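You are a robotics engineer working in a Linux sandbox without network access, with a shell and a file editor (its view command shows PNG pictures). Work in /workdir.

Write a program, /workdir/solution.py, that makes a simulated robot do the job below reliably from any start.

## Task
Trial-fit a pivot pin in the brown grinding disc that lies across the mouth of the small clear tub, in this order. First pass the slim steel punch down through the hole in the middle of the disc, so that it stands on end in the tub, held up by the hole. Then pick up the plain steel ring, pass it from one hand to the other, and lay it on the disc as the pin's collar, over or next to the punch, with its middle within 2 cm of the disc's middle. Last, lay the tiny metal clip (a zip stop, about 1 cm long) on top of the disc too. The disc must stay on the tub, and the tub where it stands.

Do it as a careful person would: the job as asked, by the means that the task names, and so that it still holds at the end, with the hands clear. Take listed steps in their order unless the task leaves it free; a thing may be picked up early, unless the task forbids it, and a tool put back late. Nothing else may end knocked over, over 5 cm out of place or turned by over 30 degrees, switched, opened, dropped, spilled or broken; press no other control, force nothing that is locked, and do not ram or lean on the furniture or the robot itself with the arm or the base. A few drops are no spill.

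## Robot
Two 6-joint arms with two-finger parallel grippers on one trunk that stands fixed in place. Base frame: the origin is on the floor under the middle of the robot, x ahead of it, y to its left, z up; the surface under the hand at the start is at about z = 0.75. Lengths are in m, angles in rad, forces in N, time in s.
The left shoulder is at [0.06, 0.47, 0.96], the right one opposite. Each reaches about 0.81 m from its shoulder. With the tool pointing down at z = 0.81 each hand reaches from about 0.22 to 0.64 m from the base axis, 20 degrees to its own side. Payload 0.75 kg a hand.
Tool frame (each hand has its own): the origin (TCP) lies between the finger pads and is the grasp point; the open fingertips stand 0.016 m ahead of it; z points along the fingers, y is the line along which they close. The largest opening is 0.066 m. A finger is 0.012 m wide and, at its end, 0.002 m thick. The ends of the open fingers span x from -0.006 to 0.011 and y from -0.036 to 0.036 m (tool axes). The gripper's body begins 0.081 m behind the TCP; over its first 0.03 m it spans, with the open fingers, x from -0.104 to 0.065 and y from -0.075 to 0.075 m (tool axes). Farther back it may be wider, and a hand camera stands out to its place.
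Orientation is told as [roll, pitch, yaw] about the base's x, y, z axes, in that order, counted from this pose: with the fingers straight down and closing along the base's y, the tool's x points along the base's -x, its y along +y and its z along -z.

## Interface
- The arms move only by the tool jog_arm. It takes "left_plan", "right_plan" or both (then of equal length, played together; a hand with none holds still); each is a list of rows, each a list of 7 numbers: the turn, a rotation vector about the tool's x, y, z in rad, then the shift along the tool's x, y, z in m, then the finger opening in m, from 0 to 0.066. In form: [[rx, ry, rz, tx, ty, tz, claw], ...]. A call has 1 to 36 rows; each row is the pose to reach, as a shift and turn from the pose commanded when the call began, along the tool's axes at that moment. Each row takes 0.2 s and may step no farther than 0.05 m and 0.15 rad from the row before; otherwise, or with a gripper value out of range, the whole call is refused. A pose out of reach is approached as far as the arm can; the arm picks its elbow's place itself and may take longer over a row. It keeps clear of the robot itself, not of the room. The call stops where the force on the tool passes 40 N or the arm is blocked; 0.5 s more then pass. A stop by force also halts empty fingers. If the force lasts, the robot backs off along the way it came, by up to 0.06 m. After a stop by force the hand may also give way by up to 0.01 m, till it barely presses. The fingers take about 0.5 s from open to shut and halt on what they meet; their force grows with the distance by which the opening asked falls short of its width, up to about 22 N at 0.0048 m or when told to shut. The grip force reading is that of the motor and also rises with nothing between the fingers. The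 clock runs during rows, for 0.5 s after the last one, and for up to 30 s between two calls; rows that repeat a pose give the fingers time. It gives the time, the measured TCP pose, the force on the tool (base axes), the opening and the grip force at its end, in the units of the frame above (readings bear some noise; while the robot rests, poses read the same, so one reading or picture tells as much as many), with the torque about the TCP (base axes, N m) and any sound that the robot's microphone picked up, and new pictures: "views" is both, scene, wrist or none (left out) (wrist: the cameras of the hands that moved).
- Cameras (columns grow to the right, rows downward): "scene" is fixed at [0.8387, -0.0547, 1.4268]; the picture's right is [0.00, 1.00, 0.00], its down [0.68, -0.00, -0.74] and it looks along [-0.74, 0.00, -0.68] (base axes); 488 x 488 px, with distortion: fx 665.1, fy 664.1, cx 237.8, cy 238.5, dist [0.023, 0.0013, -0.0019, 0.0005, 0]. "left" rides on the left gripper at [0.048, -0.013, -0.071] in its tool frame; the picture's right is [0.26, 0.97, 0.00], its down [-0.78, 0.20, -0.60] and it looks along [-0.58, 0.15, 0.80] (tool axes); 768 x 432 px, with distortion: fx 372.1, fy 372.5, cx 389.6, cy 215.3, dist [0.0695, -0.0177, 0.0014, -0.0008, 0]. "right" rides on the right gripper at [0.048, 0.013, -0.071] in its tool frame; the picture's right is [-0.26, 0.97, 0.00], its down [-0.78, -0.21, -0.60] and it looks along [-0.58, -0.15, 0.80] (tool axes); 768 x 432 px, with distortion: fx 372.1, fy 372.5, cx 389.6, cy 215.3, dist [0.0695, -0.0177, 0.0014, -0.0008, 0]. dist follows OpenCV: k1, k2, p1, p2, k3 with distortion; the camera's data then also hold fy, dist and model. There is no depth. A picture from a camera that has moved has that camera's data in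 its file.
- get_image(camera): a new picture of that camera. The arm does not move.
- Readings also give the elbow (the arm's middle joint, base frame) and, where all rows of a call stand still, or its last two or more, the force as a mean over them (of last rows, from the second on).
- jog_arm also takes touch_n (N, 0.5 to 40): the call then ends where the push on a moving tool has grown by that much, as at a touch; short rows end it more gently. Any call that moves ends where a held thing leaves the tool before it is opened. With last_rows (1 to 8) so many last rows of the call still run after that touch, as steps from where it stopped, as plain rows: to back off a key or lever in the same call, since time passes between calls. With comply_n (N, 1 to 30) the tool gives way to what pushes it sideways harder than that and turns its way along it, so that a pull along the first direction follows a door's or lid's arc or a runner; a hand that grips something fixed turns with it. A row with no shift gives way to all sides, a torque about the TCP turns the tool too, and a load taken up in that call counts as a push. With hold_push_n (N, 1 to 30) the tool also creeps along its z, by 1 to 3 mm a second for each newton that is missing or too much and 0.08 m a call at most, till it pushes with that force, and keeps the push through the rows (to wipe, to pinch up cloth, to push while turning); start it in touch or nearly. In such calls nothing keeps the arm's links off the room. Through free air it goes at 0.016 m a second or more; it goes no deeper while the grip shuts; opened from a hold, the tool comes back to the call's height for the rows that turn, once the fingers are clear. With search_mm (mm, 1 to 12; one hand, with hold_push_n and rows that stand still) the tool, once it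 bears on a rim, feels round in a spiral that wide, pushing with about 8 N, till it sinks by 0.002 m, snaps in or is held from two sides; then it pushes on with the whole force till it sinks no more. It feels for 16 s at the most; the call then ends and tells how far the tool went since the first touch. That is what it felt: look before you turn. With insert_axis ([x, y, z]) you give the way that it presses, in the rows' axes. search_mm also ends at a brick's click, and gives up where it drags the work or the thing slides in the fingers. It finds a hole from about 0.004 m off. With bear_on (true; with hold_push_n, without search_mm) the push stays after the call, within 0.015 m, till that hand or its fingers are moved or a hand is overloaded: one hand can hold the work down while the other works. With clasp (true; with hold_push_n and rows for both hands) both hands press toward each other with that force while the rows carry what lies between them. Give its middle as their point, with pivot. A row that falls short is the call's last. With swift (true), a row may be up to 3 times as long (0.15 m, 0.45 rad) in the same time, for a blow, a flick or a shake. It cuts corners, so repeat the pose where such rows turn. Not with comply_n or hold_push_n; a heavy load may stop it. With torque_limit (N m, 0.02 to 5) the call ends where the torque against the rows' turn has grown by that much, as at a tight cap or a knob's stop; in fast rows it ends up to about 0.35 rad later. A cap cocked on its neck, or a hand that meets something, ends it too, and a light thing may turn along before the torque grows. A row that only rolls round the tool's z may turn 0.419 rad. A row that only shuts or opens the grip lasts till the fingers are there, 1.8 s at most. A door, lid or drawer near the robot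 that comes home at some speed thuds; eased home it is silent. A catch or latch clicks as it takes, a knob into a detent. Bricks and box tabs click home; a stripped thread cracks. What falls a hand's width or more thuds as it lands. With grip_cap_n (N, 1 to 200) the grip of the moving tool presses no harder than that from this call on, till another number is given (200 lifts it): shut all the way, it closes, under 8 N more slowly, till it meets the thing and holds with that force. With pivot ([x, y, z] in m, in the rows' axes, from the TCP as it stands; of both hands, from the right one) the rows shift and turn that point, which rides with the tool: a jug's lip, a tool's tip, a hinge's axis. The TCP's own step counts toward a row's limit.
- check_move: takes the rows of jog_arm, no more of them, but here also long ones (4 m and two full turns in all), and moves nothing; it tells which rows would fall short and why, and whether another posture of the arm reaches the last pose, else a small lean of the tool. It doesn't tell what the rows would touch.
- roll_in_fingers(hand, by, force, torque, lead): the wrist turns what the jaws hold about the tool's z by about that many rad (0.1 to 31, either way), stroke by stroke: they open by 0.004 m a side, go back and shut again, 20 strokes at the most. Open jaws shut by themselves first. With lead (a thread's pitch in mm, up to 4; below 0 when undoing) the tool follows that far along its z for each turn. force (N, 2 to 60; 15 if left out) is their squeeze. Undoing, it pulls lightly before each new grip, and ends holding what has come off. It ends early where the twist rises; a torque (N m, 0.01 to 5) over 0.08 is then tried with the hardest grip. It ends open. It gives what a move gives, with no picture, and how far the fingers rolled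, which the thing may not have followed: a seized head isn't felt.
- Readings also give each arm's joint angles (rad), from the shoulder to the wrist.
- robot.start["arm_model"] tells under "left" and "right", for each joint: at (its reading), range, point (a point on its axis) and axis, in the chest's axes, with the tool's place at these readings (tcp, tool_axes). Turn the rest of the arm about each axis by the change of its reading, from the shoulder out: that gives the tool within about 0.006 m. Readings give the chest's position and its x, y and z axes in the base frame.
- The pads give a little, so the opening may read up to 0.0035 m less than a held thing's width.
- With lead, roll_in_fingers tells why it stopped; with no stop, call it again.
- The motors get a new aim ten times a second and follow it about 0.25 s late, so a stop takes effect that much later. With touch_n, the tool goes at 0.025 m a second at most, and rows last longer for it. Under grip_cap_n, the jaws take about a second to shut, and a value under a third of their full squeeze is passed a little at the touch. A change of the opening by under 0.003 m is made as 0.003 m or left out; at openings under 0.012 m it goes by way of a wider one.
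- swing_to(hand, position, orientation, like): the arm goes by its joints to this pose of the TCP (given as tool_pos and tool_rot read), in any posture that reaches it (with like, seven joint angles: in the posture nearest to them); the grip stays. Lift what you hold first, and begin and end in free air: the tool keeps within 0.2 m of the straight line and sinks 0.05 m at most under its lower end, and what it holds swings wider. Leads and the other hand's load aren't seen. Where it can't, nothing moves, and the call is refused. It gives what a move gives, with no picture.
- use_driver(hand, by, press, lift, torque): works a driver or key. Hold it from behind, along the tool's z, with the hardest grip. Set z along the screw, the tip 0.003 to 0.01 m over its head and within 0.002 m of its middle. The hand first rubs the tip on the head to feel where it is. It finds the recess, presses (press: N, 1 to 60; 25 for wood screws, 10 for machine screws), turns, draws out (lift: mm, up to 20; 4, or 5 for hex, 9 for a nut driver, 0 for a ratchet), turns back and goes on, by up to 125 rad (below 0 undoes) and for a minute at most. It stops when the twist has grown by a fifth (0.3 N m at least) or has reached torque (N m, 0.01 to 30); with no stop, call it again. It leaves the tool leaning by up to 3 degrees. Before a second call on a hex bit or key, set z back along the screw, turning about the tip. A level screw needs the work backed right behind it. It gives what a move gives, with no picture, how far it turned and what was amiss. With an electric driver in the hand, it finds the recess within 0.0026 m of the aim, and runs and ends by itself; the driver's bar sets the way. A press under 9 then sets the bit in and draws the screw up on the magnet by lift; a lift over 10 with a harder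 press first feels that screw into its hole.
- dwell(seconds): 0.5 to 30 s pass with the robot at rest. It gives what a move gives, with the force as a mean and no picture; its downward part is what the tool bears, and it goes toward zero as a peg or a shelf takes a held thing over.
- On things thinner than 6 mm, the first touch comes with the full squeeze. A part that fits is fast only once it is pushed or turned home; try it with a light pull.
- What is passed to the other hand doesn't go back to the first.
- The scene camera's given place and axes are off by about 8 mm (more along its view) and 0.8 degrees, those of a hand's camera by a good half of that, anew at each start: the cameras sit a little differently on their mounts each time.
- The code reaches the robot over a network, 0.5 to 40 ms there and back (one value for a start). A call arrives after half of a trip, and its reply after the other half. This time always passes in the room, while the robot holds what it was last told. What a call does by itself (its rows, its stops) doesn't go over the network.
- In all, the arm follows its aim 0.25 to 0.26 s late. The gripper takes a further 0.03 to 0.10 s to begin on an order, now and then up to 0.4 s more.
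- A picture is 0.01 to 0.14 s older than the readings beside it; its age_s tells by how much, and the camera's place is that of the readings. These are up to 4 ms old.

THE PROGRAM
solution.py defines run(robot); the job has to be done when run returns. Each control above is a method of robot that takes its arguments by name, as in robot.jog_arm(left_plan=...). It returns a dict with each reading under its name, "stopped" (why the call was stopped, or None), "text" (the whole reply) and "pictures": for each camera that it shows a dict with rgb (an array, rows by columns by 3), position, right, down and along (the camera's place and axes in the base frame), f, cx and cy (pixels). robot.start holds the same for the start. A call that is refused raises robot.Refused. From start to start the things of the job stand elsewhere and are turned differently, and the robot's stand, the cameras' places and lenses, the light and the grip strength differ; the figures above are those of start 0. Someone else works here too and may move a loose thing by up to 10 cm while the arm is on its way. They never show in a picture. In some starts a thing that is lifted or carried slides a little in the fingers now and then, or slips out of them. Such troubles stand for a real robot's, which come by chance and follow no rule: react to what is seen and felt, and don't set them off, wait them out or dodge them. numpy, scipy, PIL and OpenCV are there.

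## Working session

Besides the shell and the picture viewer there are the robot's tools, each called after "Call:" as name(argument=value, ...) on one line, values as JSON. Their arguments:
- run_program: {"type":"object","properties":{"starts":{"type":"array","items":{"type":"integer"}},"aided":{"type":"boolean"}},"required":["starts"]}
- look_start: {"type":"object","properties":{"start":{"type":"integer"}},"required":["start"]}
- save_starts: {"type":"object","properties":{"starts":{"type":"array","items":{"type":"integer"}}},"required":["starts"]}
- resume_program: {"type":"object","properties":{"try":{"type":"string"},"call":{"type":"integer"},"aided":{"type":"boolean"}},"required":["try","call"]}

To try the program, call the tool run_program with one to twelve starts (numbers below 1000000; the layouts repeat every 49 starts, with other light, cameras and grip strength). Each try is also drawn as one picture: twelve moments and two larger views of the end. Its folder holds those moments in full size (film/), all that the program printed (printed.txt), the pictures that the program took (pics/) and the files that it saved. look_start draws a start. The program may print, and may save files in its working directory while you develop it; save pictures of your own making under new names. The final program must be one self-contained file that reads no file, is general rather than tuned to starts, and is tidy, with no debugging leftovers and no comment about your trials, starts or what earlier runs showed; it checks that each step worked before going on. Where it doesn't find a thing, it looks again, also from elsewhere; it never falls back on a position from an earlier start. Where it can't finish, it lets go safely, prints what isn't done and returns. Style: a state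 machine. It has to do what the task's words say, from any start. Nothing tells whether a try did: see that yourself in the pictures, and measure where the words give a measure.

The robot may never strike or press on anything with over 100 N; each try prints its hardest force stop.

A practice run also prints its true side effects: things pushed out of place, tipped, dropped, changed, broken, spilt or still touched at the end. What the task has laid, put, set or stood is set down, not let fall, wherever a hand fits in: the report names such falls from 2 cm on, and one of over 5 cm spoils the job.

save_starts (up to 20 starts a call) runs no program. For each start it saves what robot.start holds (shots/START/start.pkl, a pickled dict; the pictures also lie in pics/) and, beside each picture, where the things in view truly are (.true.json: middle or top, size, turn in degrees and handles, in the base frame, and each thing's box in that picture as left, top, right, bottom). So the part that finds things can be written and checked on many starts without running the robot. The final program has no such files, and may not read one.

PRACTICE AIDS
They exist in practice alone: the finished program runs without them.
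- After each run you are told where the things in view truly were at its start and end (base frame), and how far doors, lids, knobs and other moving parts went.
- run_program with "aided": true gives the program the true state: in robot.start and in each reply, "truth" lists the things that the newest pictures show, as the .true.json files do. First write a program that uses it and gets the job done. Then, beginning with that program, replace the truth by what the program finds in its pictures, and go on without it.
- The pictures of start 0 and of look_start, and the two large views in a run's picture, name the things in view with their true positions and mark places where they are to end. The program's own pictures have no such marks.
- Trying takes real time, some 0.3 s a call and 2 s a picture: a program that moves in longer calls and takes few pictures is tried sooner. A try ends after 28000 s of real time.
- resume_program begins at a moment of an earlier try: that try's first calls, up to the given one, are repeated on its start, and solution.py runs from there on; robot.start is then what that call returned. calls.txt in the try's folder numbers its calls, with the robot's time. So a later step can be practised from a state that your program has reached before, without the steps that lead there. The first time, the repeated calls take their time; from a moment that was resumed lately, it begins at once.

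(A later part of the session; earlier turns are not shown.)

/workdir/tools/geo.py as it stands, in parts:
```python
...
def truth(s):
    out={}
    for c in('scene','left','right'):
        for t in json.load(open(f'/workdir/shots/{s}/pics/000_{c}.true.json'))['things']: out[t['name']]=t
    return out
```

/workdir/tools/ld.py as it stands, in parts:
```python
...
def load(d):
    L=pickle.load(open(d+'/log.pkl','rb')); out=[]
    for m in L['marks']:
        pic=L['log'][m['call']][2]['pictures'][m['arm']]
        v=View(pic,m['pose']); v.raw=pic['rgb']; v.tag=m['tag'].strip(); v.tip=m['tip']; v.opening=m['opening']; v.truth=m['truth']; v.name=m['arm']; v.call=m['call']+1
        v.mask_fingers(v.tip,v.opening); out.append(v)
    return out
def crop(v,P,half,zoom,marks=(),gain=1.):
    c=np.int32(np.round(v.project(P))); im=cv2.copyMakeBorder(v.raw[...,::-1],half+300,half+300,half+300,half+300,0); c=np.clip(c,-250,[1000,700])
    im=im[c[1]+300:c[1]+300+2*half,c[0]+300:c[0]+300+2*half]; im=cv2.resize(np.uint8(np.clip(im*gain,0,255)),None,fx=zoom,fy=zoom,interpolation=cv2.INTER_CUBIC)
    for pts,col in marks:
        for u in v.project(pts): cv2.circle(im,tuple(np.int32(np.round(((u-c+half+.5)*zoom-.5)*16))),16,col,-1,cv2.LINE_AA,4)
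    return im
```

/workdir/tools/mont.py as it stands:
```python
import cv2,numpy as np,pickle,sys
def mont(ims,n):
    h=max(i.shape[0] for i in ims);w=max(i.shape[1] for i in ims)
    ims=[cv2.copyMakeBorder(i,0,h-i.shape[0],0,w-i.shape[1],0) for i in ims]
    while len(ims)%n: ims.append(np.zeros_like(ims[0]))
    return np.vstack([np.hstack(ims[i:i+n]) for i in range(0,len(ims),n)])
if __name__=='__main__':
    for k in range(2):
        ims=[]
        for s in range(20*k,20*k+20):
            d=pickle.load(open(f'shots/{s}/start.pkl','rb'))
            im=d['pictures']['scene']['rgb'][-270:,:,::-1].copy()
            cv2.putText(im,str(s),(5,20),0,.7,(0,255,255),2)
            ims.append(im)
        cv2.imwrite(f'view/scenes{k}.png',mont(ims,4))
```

View /workdir/view/m.png

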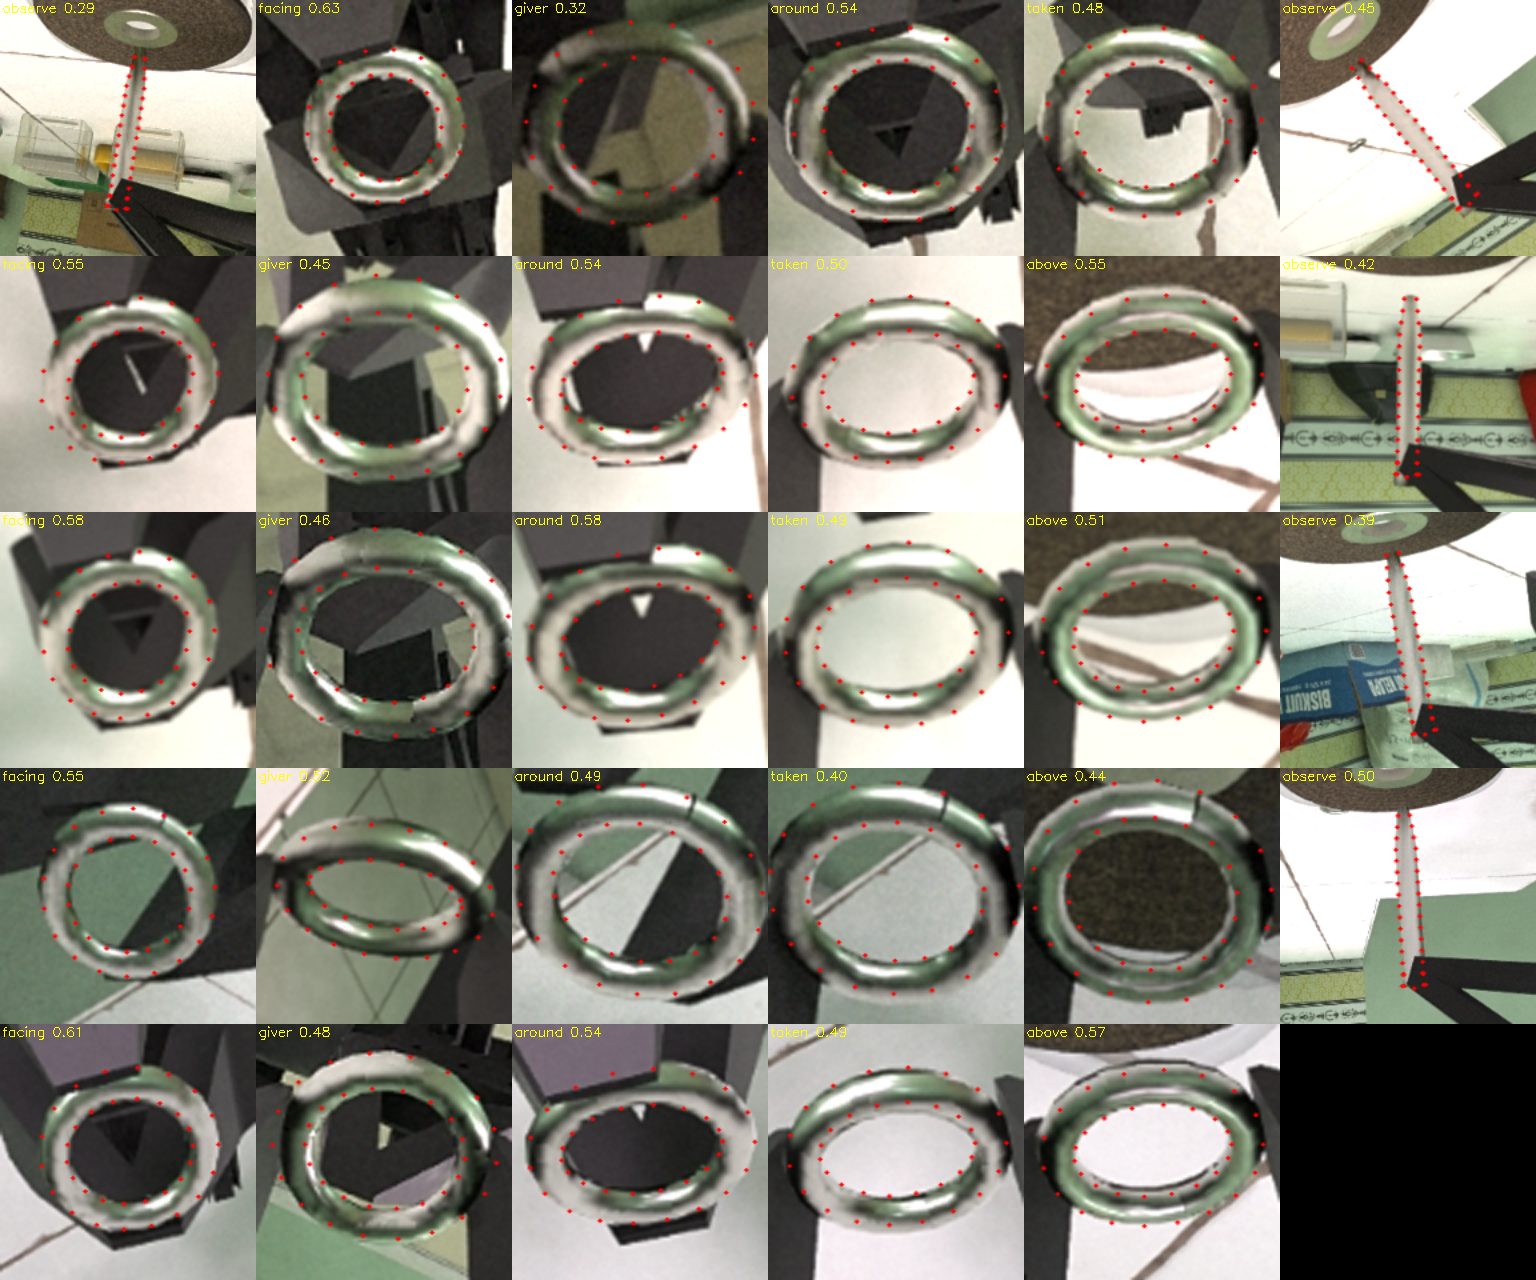

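```bash
cd /workdir; cat > tools/a9.py <<'EOF'
exec(open('/workdir/tools/ld.py').read())
import glob
ims=[]
for d in sorted(glob.glob('runs/010*')):
    V=load(d); D=np.r_[V[3].truth['grinding disc']['centre'][:2],.806]
    for tag,k in(('entered',0),('standing',0),('just above',0),('laid',0),('laid',1)):
        v=[v for v in V if v.tag==tag][k]; ims.append(crop(v,D,76 if k==0 else 101,2 if k==0 else 1.5,gain=1.2))
cv2.imwrite('view/m.png',mont(ims,5))
EOF
python3 tools/a9.py
```

```text
(no output)
```

View /workdir/view/m.png

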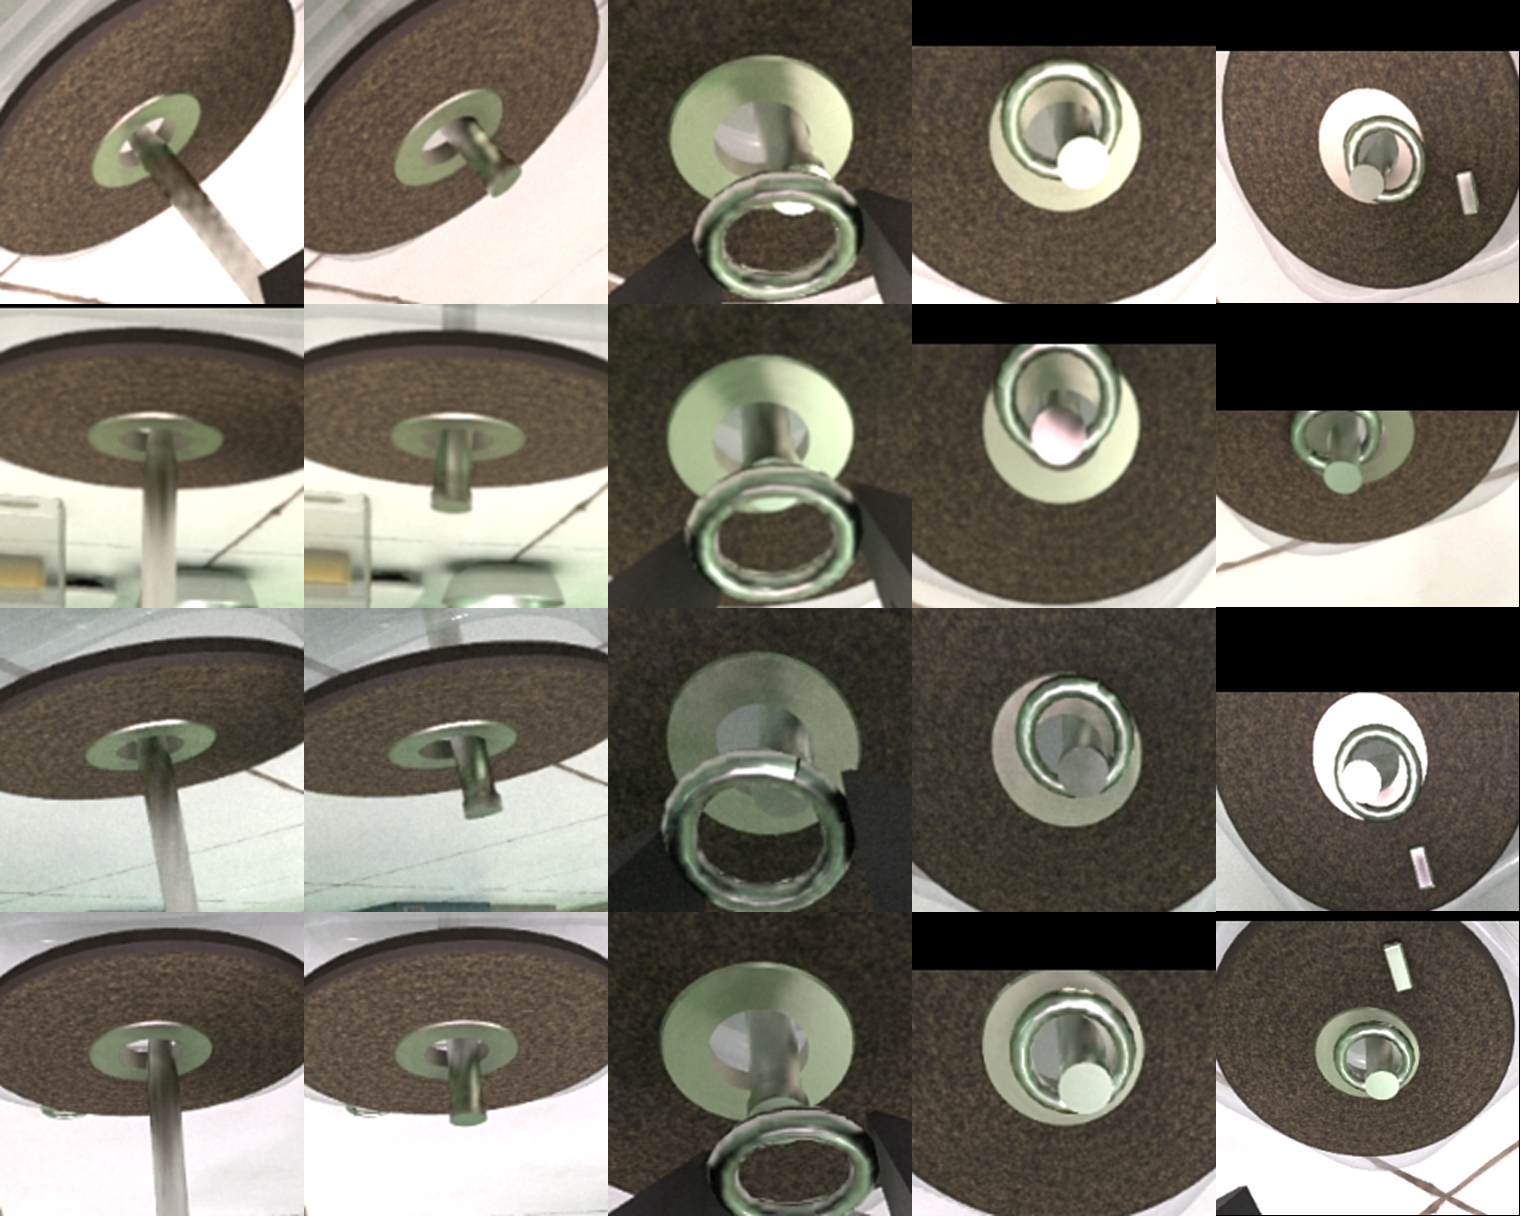

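```bash
cd /workdir && ls . src exp tools runs && cat src/10_base.py
```

```text
.:
exp
pics
runs
shots
solution.py
src
start0
tools
view

exp:
c1.py
e1.py
e2.py
e3.py
e4.py
lib.py
m1.py
r1.py

runs:
003_start0
004_start0
004_start1
004_start2
005_start1
006_start3
006_start4
006_start5
006_start6
006_start7
007_start0
008_start0
008_start30
009_start0
010_start2
010_start23
010_start30
010_start5

src:
10_base.py
20_view.py
25_shapes.py
30_room.py
dev.py

tools:
a3.py
a4.py
a5.py
a6.py
a7.py
a8.py
a9.py
build.sh
calls.py
caltest.py
discgeo.py
errfit.py
fingers.py
fingers2.py
geo.py
ld.py
mont.py
plat.py
pm.py
reach.py
summ.py
t_det.py
t_disc.py
t_hand.py
t_plan.py
truepose.py
import cv2
import numpy as np
from scipy import fft
from scipy.spatial.transform import Rotation

# Sizes of the work (m). Heights are in the base frame.
TABLE = 0.75
DISC_TOP, DISC_RADIUS, DISC_EDGE = TABLE + 0.0516, 0.0419, 0.0021
BUSH_RISE, BUSH_RADIUS, HOLE_RADIUS = 0.0015, 0.0146, 0.0076
TUB_RADIUS = 0.057
PUNCH_LENGTH, PUNCH_RADIUS = 0.064, 0.0035
PUNCH_PROFILE = ([-0.032, -0.029, -0.027, 0.017, 0.032], [0.0041, 0.0041, 0.0035, 0.0035, 0.0017])
RING_RADIUS, RING_WIRE = 0.0096, 0.0016
CLIP_LENGTH, CLIP_WIDTH, CLIP_HEIGHT = 0.0112, 0.0044, 0.003
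PLATFORM_EDGE = np.array([0.195, 0.835])  # x and z of the front edge of the robot's own stand
CLUTTER_SIDE, CLUTTER_TOP = -0.27, TABLE + 0.11

WIDE_OPEN = 0.066
FINGER_AHEAD = 0.016
PAD_AHEAD = 0.0014  # the pads touch this much before the visible fingertips do
TOOL_DOWN = np.diag([-1.0, 1.0, -1.0])
X, Y, Z = np.eye(3)


class Setback(Exception):
    """A step did not work out; the state machine decides how to go on."""


# --------------------------------------------------------------------------
# Geometry. Poses are 4 x 4 matrices.

def unit(v):
    return v / np.linalg.norm(v, axis=-1, keepdims=True)


def turn(vector):
    return cv2.Rodrigues(np.asarray(vector, float))[0]


def turn_of(matrix):
    return Rotation.from_matrix(matrix[:3, :3]).as_rotvec()


def pose(position=(0, 0, 0), axes=np.eye(3)):
    result = np.eye(4)
    result[:3, :3], result[:3, 3] = axes, position
    return result


def nudge(twist):
    """The pose that a shift (first three) and a turn (last three) lead to."""
    return pose(twist[:3], turn(twist[3:]))


def inverse(frame):
    return pose(-frame[:3, 3] @ frame[:3, :3], frame[:3, :3].T)


def carry(frame, points):
    return np.asarray(points) @ frame[:3, :3].T + frame[:3, 3]


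def shifted(frame, shift):
    return pose(frame[:3, 3] + shift, frame[:3, :3])


def gap(start, goal):
    """Shift and turn from one pose to another, in base axes."""
    return np.r_[goal[:3, 3] - start[:3, 3], turn_of(goal[:3, :3] @ start[:3, :3].T)]


def axes_along(z, x_hint):
    y = unit(np.cross(z, x_hint))
    return np.column_stack([np.cross(y, unit(z)), y, unit(z)])


def heading(angle):
    angle = np.asarray(angle, float)
    return np.stack([np.cos(angle), np.sin(angle), 0 * angle], -1)


def tool_axes(yaw, lean=0.0, roll=0.0):
    """Fingers down, swung by `lean` toward the heading `yaw`, then rolled about themselves."""
    return turn(yaw * Z) @ turn(-lean * Y) @ TOOL_DOWN @ turn(roll * Z)


def robust_fit(residual, spread, scale=0.6, rounds=5):
    """Least squares with Cauchy weights; `spread` is how far each unknown may be from zero."""
    spread = np.asarray(spread, float)
    x = np.zeros(len(spread))
    for _ in range(rounds):
        r = residual(x * spread)
        jac = np.array([(residual((x + 1e-4 * d) * spread) - r) / 1e-4 for d in np.eye(len(x))])
        weighted = jac / (scale ** 2 + r ** 2)
        x -= np.linalg.solve(weighted @ jac.T + np.eye(len(x)), weighted @ r + x)
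    return x * spread


# --------------------------------------------------------------------------
# Arms

class Chain:
    """Seven links joined by six joints, each of which turns about its own z."""

    def __init__(self, links):
        self.links = links

    def frames(self, q):
        result = [self.links[0]]
        for angle, link in zip(q, self.links[1:]):
            c, s = np.cos(angle), np.sin(angle)
            joint = np.array([[c, -s, 0, 0], [s, c, 0, 0], [0, 0, 1, 0], [0, 0, 0, 1]])
            result.append(result[-1] @ joint @ link)
        return np.array(result)

    def end(self, q):
        return self.frames(q)[-1]

    def solve(self, goal, q, rounds=30):
        """Joint angles near q that reach the goal, or None."""
        weight = np.array([1, 1, 1, 0.3, 0.3, 0.3])
        for _ in range(rounds):
            frames = self.frames(q)
            error = gap(frames[-1], goal) * weight
            if np.linalg.norm(error) < 3e-5:
                return q
            axes, arms = frames[:6, :3, 2], frames[-1, :3, 3] - frames[:6, :3, 3]
            jac = np.c_[np.cross(axes, arms), axes] * weight
            step = np.linalg.solve(jac @ jac.T + 2e-5 * np.eye(6), jac @ error)
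            q = q + step * min(1.0, 0.5 / np.abs(step).max())
        return None


def sweep(start, goal, detour):
    """Postures of a smooth move by the joints."""
    span = np.abs(goal - start) * [0.6, 0.6, 0.5, 0.2, 0.2, 0.2]
    parts = np.linspace(0, 1, int((np.linalg.norm(span) + detour) / 0.028) + 4)[1:, None]
    return list(start + (goal - start) * (3 * parts ** 2 - 2 * parts ** 3))


class Arm:
    """One arm. Its poses are true poses of the point midway between the fingertips.

    `motor` is the chain as the robot believes it, `real` the calibrated one. The joints
    sag and stick, so each command runs ahead of its joint by the slack that it needs.
    """

    JOINTS = [0, 1, 3, 4, 5, 6]
    EASY_POSTURE = np.array([0.7, 0.3, 1.5, 0.0, 1.1, 0.0])
    MASSES = np.array([0.83, 0.49, 0.45, 0.13, 0.75])
    # Joint minus command while the joint goes up and down: at no load, and per N m of load.
    SLACK = np.array([[-2.5, -11.0, -4.6, -2.5, -3.0, -3.5], [2.5, 10.3, 2.3, 2.5, 3.0, 3.5]]) / 1000
    SLACK_PER_LOAD = np.array([[0.0, 2.0, 0.9, 10.0, 5.0, 0.0], [0.0, 4.1, 2.3, 10.0, 5.0, 0.0]]) / 1000

    def __init__(self, robot, readings, name):
        self.robot, self.readings, self.name = robot, readings, name
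        self.side = 1 if name == "left" else -1
        model = robot.start["arm_model"][name]
        chest = pose(readings["chest position"], np.array(readings["chest axes"]).T)
        links, previous = [], inverse(chest)
        for j in self.JOINTS:
            axis = np.array(model["axis"][j])
            frame = pose(model["point"][j], axes_along(axis, np.eye(3)[np.abs(axis).argmin()]))
            links.append(inverse(previous) @ frame @ pose(axes=turn(-model["at"][j] * Z)))
            previous = frame
        tool = pose(model["tcp"], Rotation.from_matrix(np.array(model["tool_axes"]).T).as_matrix())
        self.motor = Chain(links + [inverse(previous) @ tool])
        self.design = links + [self.motor.links[-1] @ pose(FINGER_AHEAD * Z)]
        self.real = Chain(self.design)
        self.limits = np.array(model["range"])[self.JOINTS] + [0.1, -0.1]
        self.limits[2, 0], self.limits[4, 0] = 0.9, 0.25  # stretched out, friction reads as a large force
        self.shoulder = self.motor.frames(self.EASY_POSTURE)[1, :3, 3]
        self.slack_bias = np.zeros((2, 6))
        self.claw, self.load = WIDE_OPEN, None
        self.parked = self.posture(pose([0.32, 0.40 * self.side, 1.03], tool_axes(-0.25 * self.side)))
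        self.q = np.array(readings[name + "_joint angles"])[self.JOINTS]
        self.note(robot.start)
        self.command = self.q
        self.camera = inverse(self.tip) @ View(robot.start["pictures"][name]).pose

    @property
    def tip(self):
        return self.real.end(self.q)

    @property
    def opening(self):
        return self.readings[self.name + "_opening"]

    def note(self, reply):
        """Takes in a reply; the pose reading gives finer joint angles than the encoders do."""
        self.readings.update(reply)
        coarse = np.array(self.readings[self.name + "_joint angles"])[self.JOINTS]
        axes = Rotation.from_euler("xyz", self.readings[self.name + "_tool_rot"]).as_matrix()
        fine = self.motor.solve(pose(self.readings[self.name + "_tool_pos"], axes @ TOOL_DOWN), coarse)
        self.q = coarse if fine is None else fine

    def outward(self, point):
        """Heading from the shoulder to a point."""
        return np.arctan2(point[1] - self.shoulder[1], point[0] - self.shoulder[0])

    def within_limits(self, q, grace=0.0):
        return q is not None and np.all((q >= self.limits[:, 0] - grace) & (q <= self.limits[:, 1] + grace))

    def posture(self, goal):
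        """Joint angles with the elbow up and the wrist unflipped that reach the goal, or None."""
        frames = self.real.frames(self.EASY_POSTURE)
        wrist = carry(goal @ inverse(frames[6]), frames[4, :3, 3])
        if np.linalg.norm(wrist - self.shoulder) > 0.585:
            return None
        q = self.EASY_POSTURE.copy()
        q[5] = turn_of(inverse(frames[6]) @ goal) @ frames[6, :3, :3].T @ frames[5, :3, 2]
        q = self.real.solve(goal, q)
        if q is None:
            return None
        if q[4] < 0:
            q = q * [1, 1, 1, 1, -1, 1] + [0, 0, 0, np.pi, 0, np.pi]
        q = self.real.solve(goal, (q + np.pi) % (2 * np.pi) - np.pi)
        return q if self.within_limits(q) else None

    def slack(self, q):
        frames = self.motor.frames(q)
        points, axes = frames[:6, :3, 3], frames[:6, :3, 2]
        centres = np.vstack([(points[1:5] + points[2:]) / 2, carry(frames[6], [-0.012, 0, -0.085])])
        borne = np.triu(np.ones((6, 5)), -1) * self.MASSES
        levers = borne @ centres - borne.sum(1, keepdims=True) * points
        load = (np.cross(levers, -9.81 * Z) * axes).sum(1)
        return self.SLACK + self.SLACK_PER_LOAD * load + self.slack_bias

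    def anchor(self, q):
        """Swings to a posture, after which the commanded pose is known exactly."""
        goal = self.motor.end(q)
        angles = Rotation.from_matrix(goal[:3, :3] @ TOOL_DOWN).as_euler("xyz")
        self.note(self.robot.swing_to(hand=self.name, position=goal[:3, 3].tolist(),
                                      orientation=angles.tolist(), like=np.insert(q, 2, 0).tolist()))
        self.command = q

    def send(self, rows):
        reply = self.robot.jog_arm(**{self.name + "_plan": rows})
        self.note(reply)
        if reply["stopped"]:
            self.command = self.q
            raise Setback(f"the {self.name} arm was stopped: {reply['stopped']}")

    def play(self, commands):
        """Sends joint commands as rows, in as many calls as that takes."""
        pending = [self.command]
        for q in commands:
            step = gap(self.motor.end(pending[-1]), self.motor.end(q))
            parts = int(max(np.linalg.norm(step[:3]) / 0.04, np.linalg.norm(step[3:]) / 0.13)) + 1
            pending.extend(np.linspace(pending[-1], q, parts + 1)[1:])
        del pending[0]
        while pending:
            origin, rows = inverse(self.motor.end(self.command)), []
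            while pending and len(rows) < 36 and (not rows or np.linalg.norm(rows[-1][:3]) < 2.7):
                self.command = pending.pop(0)
                step = origin @ self.motor.end(self.command)
                rows.append([*turn_of(step).tolist(), *step[:3, 3].tolist(), float(self.claw)])
            self.send(rows)

    def follow(self, path, free=True):
        """Leads the joints along a path; in free air their slack is learnt on the way."""
        start, previous, commands = self.q, self.q, [self.command]
        direction = np.zeros(6)
        for q in path:
            moving = np.abs(q - previous) > 4e-4
            direction = np.where(moving, np.sign(q - previous), direction)
            slack = self.slack(q)
            ahead = np.where(direction > 0, slack[0], slack[1])
            if len(commands) == 1:
                take_up = previous - ahead - 0.002 * direction
                commands.append(np.where(direction * (take_up - commands[0]) > 0, take_up, commands[0]))
            commands.append(np.where(moving, q - ahead, commands[-1]))
            previous = np.where(moving, q, previous)
        self.play(commands[1:] + commands[-1:])
        if free:
            surprise = self.q - self.command - ahead
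            slid = np.abs(self.q - start) > 0.004
            for row, sign in enumerate((1, -1)):
                self.slack_bias[row] += np.where(slid & (direction == sign), 0.4 * surprise, 0)

    def line(self, goal, pace):
        """Postures along the straight way to the goal, `pace` metres apart."""
        start, q, path = self.tip, self.q, []
        step = gap(start, goal)
        count = int(max(np.linalg.norm(step[:3]), 0.2 * np.linalg.norm(step[3:])) / pace) + 1
        for part in np.linspace(0, 1, count + 1)[1:]:
            q = self.real.solve(pose(start[:3, 3] + part * step[:3],
                                     turn(part * step[3:]) @ start[:3, :3]), q)
            if q is None:
                raise Setback(f"the {self.name} arm cannot reach that far")
            path.append(q)
        return path

    def glide(self, goal, pace=0.01, free=True):
        self.follow(self.line(goal, pace), free)

    def settle(self, goal, pace=0.01, within=0.001):
        """Glides to the goal and corrects until the fingertips are there."""
        for _ in range(4):
            self.glide(goal, pace)
            if np.linalg.norm(gap(self.tip, goal)[:3]) < within:
                break

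    def hull(self):
        """Points on the hand and along the forearm."""
        frames = self.real.frames(self.q)
        forearm = np.linspace(frames[2, :3, 3], frames[4, :3, 3], 18)
        return np.vstack([carry(frames[6], np.vstack([HAND_BODY, finger_points(self.claw)])), forearm])

    def grip(self, width, steps=1):
        """Opens or shuts the fingers, the more slowly the more steps it takes."""
        widths = np.linspace(self.opening, width, steps + 1)[1:].tolist() + [width] * 2
        self.claw = width
        self.send([[0, 0, 0, 0, 0, 0, min(float(w), WIDE_OPEN)] for w in widths])

    def relax(self):
        """Lets the commands lie in the middle of the slack, so that the hand presses on nothing."""
        self.play([self.q - self.slack(self.q).mean(0)] * 2)

    def look(self):
        reply = self.robot.get_image(camera=self.name)
        self.note(reply)
        view = View(reply["pictures"][self.name], self.tip @ self.camera)
        view.arm, view.q, view.opening = self, self.q, self.opening
        view.mask_fingers(self.tip, self.opening)
        return view
```

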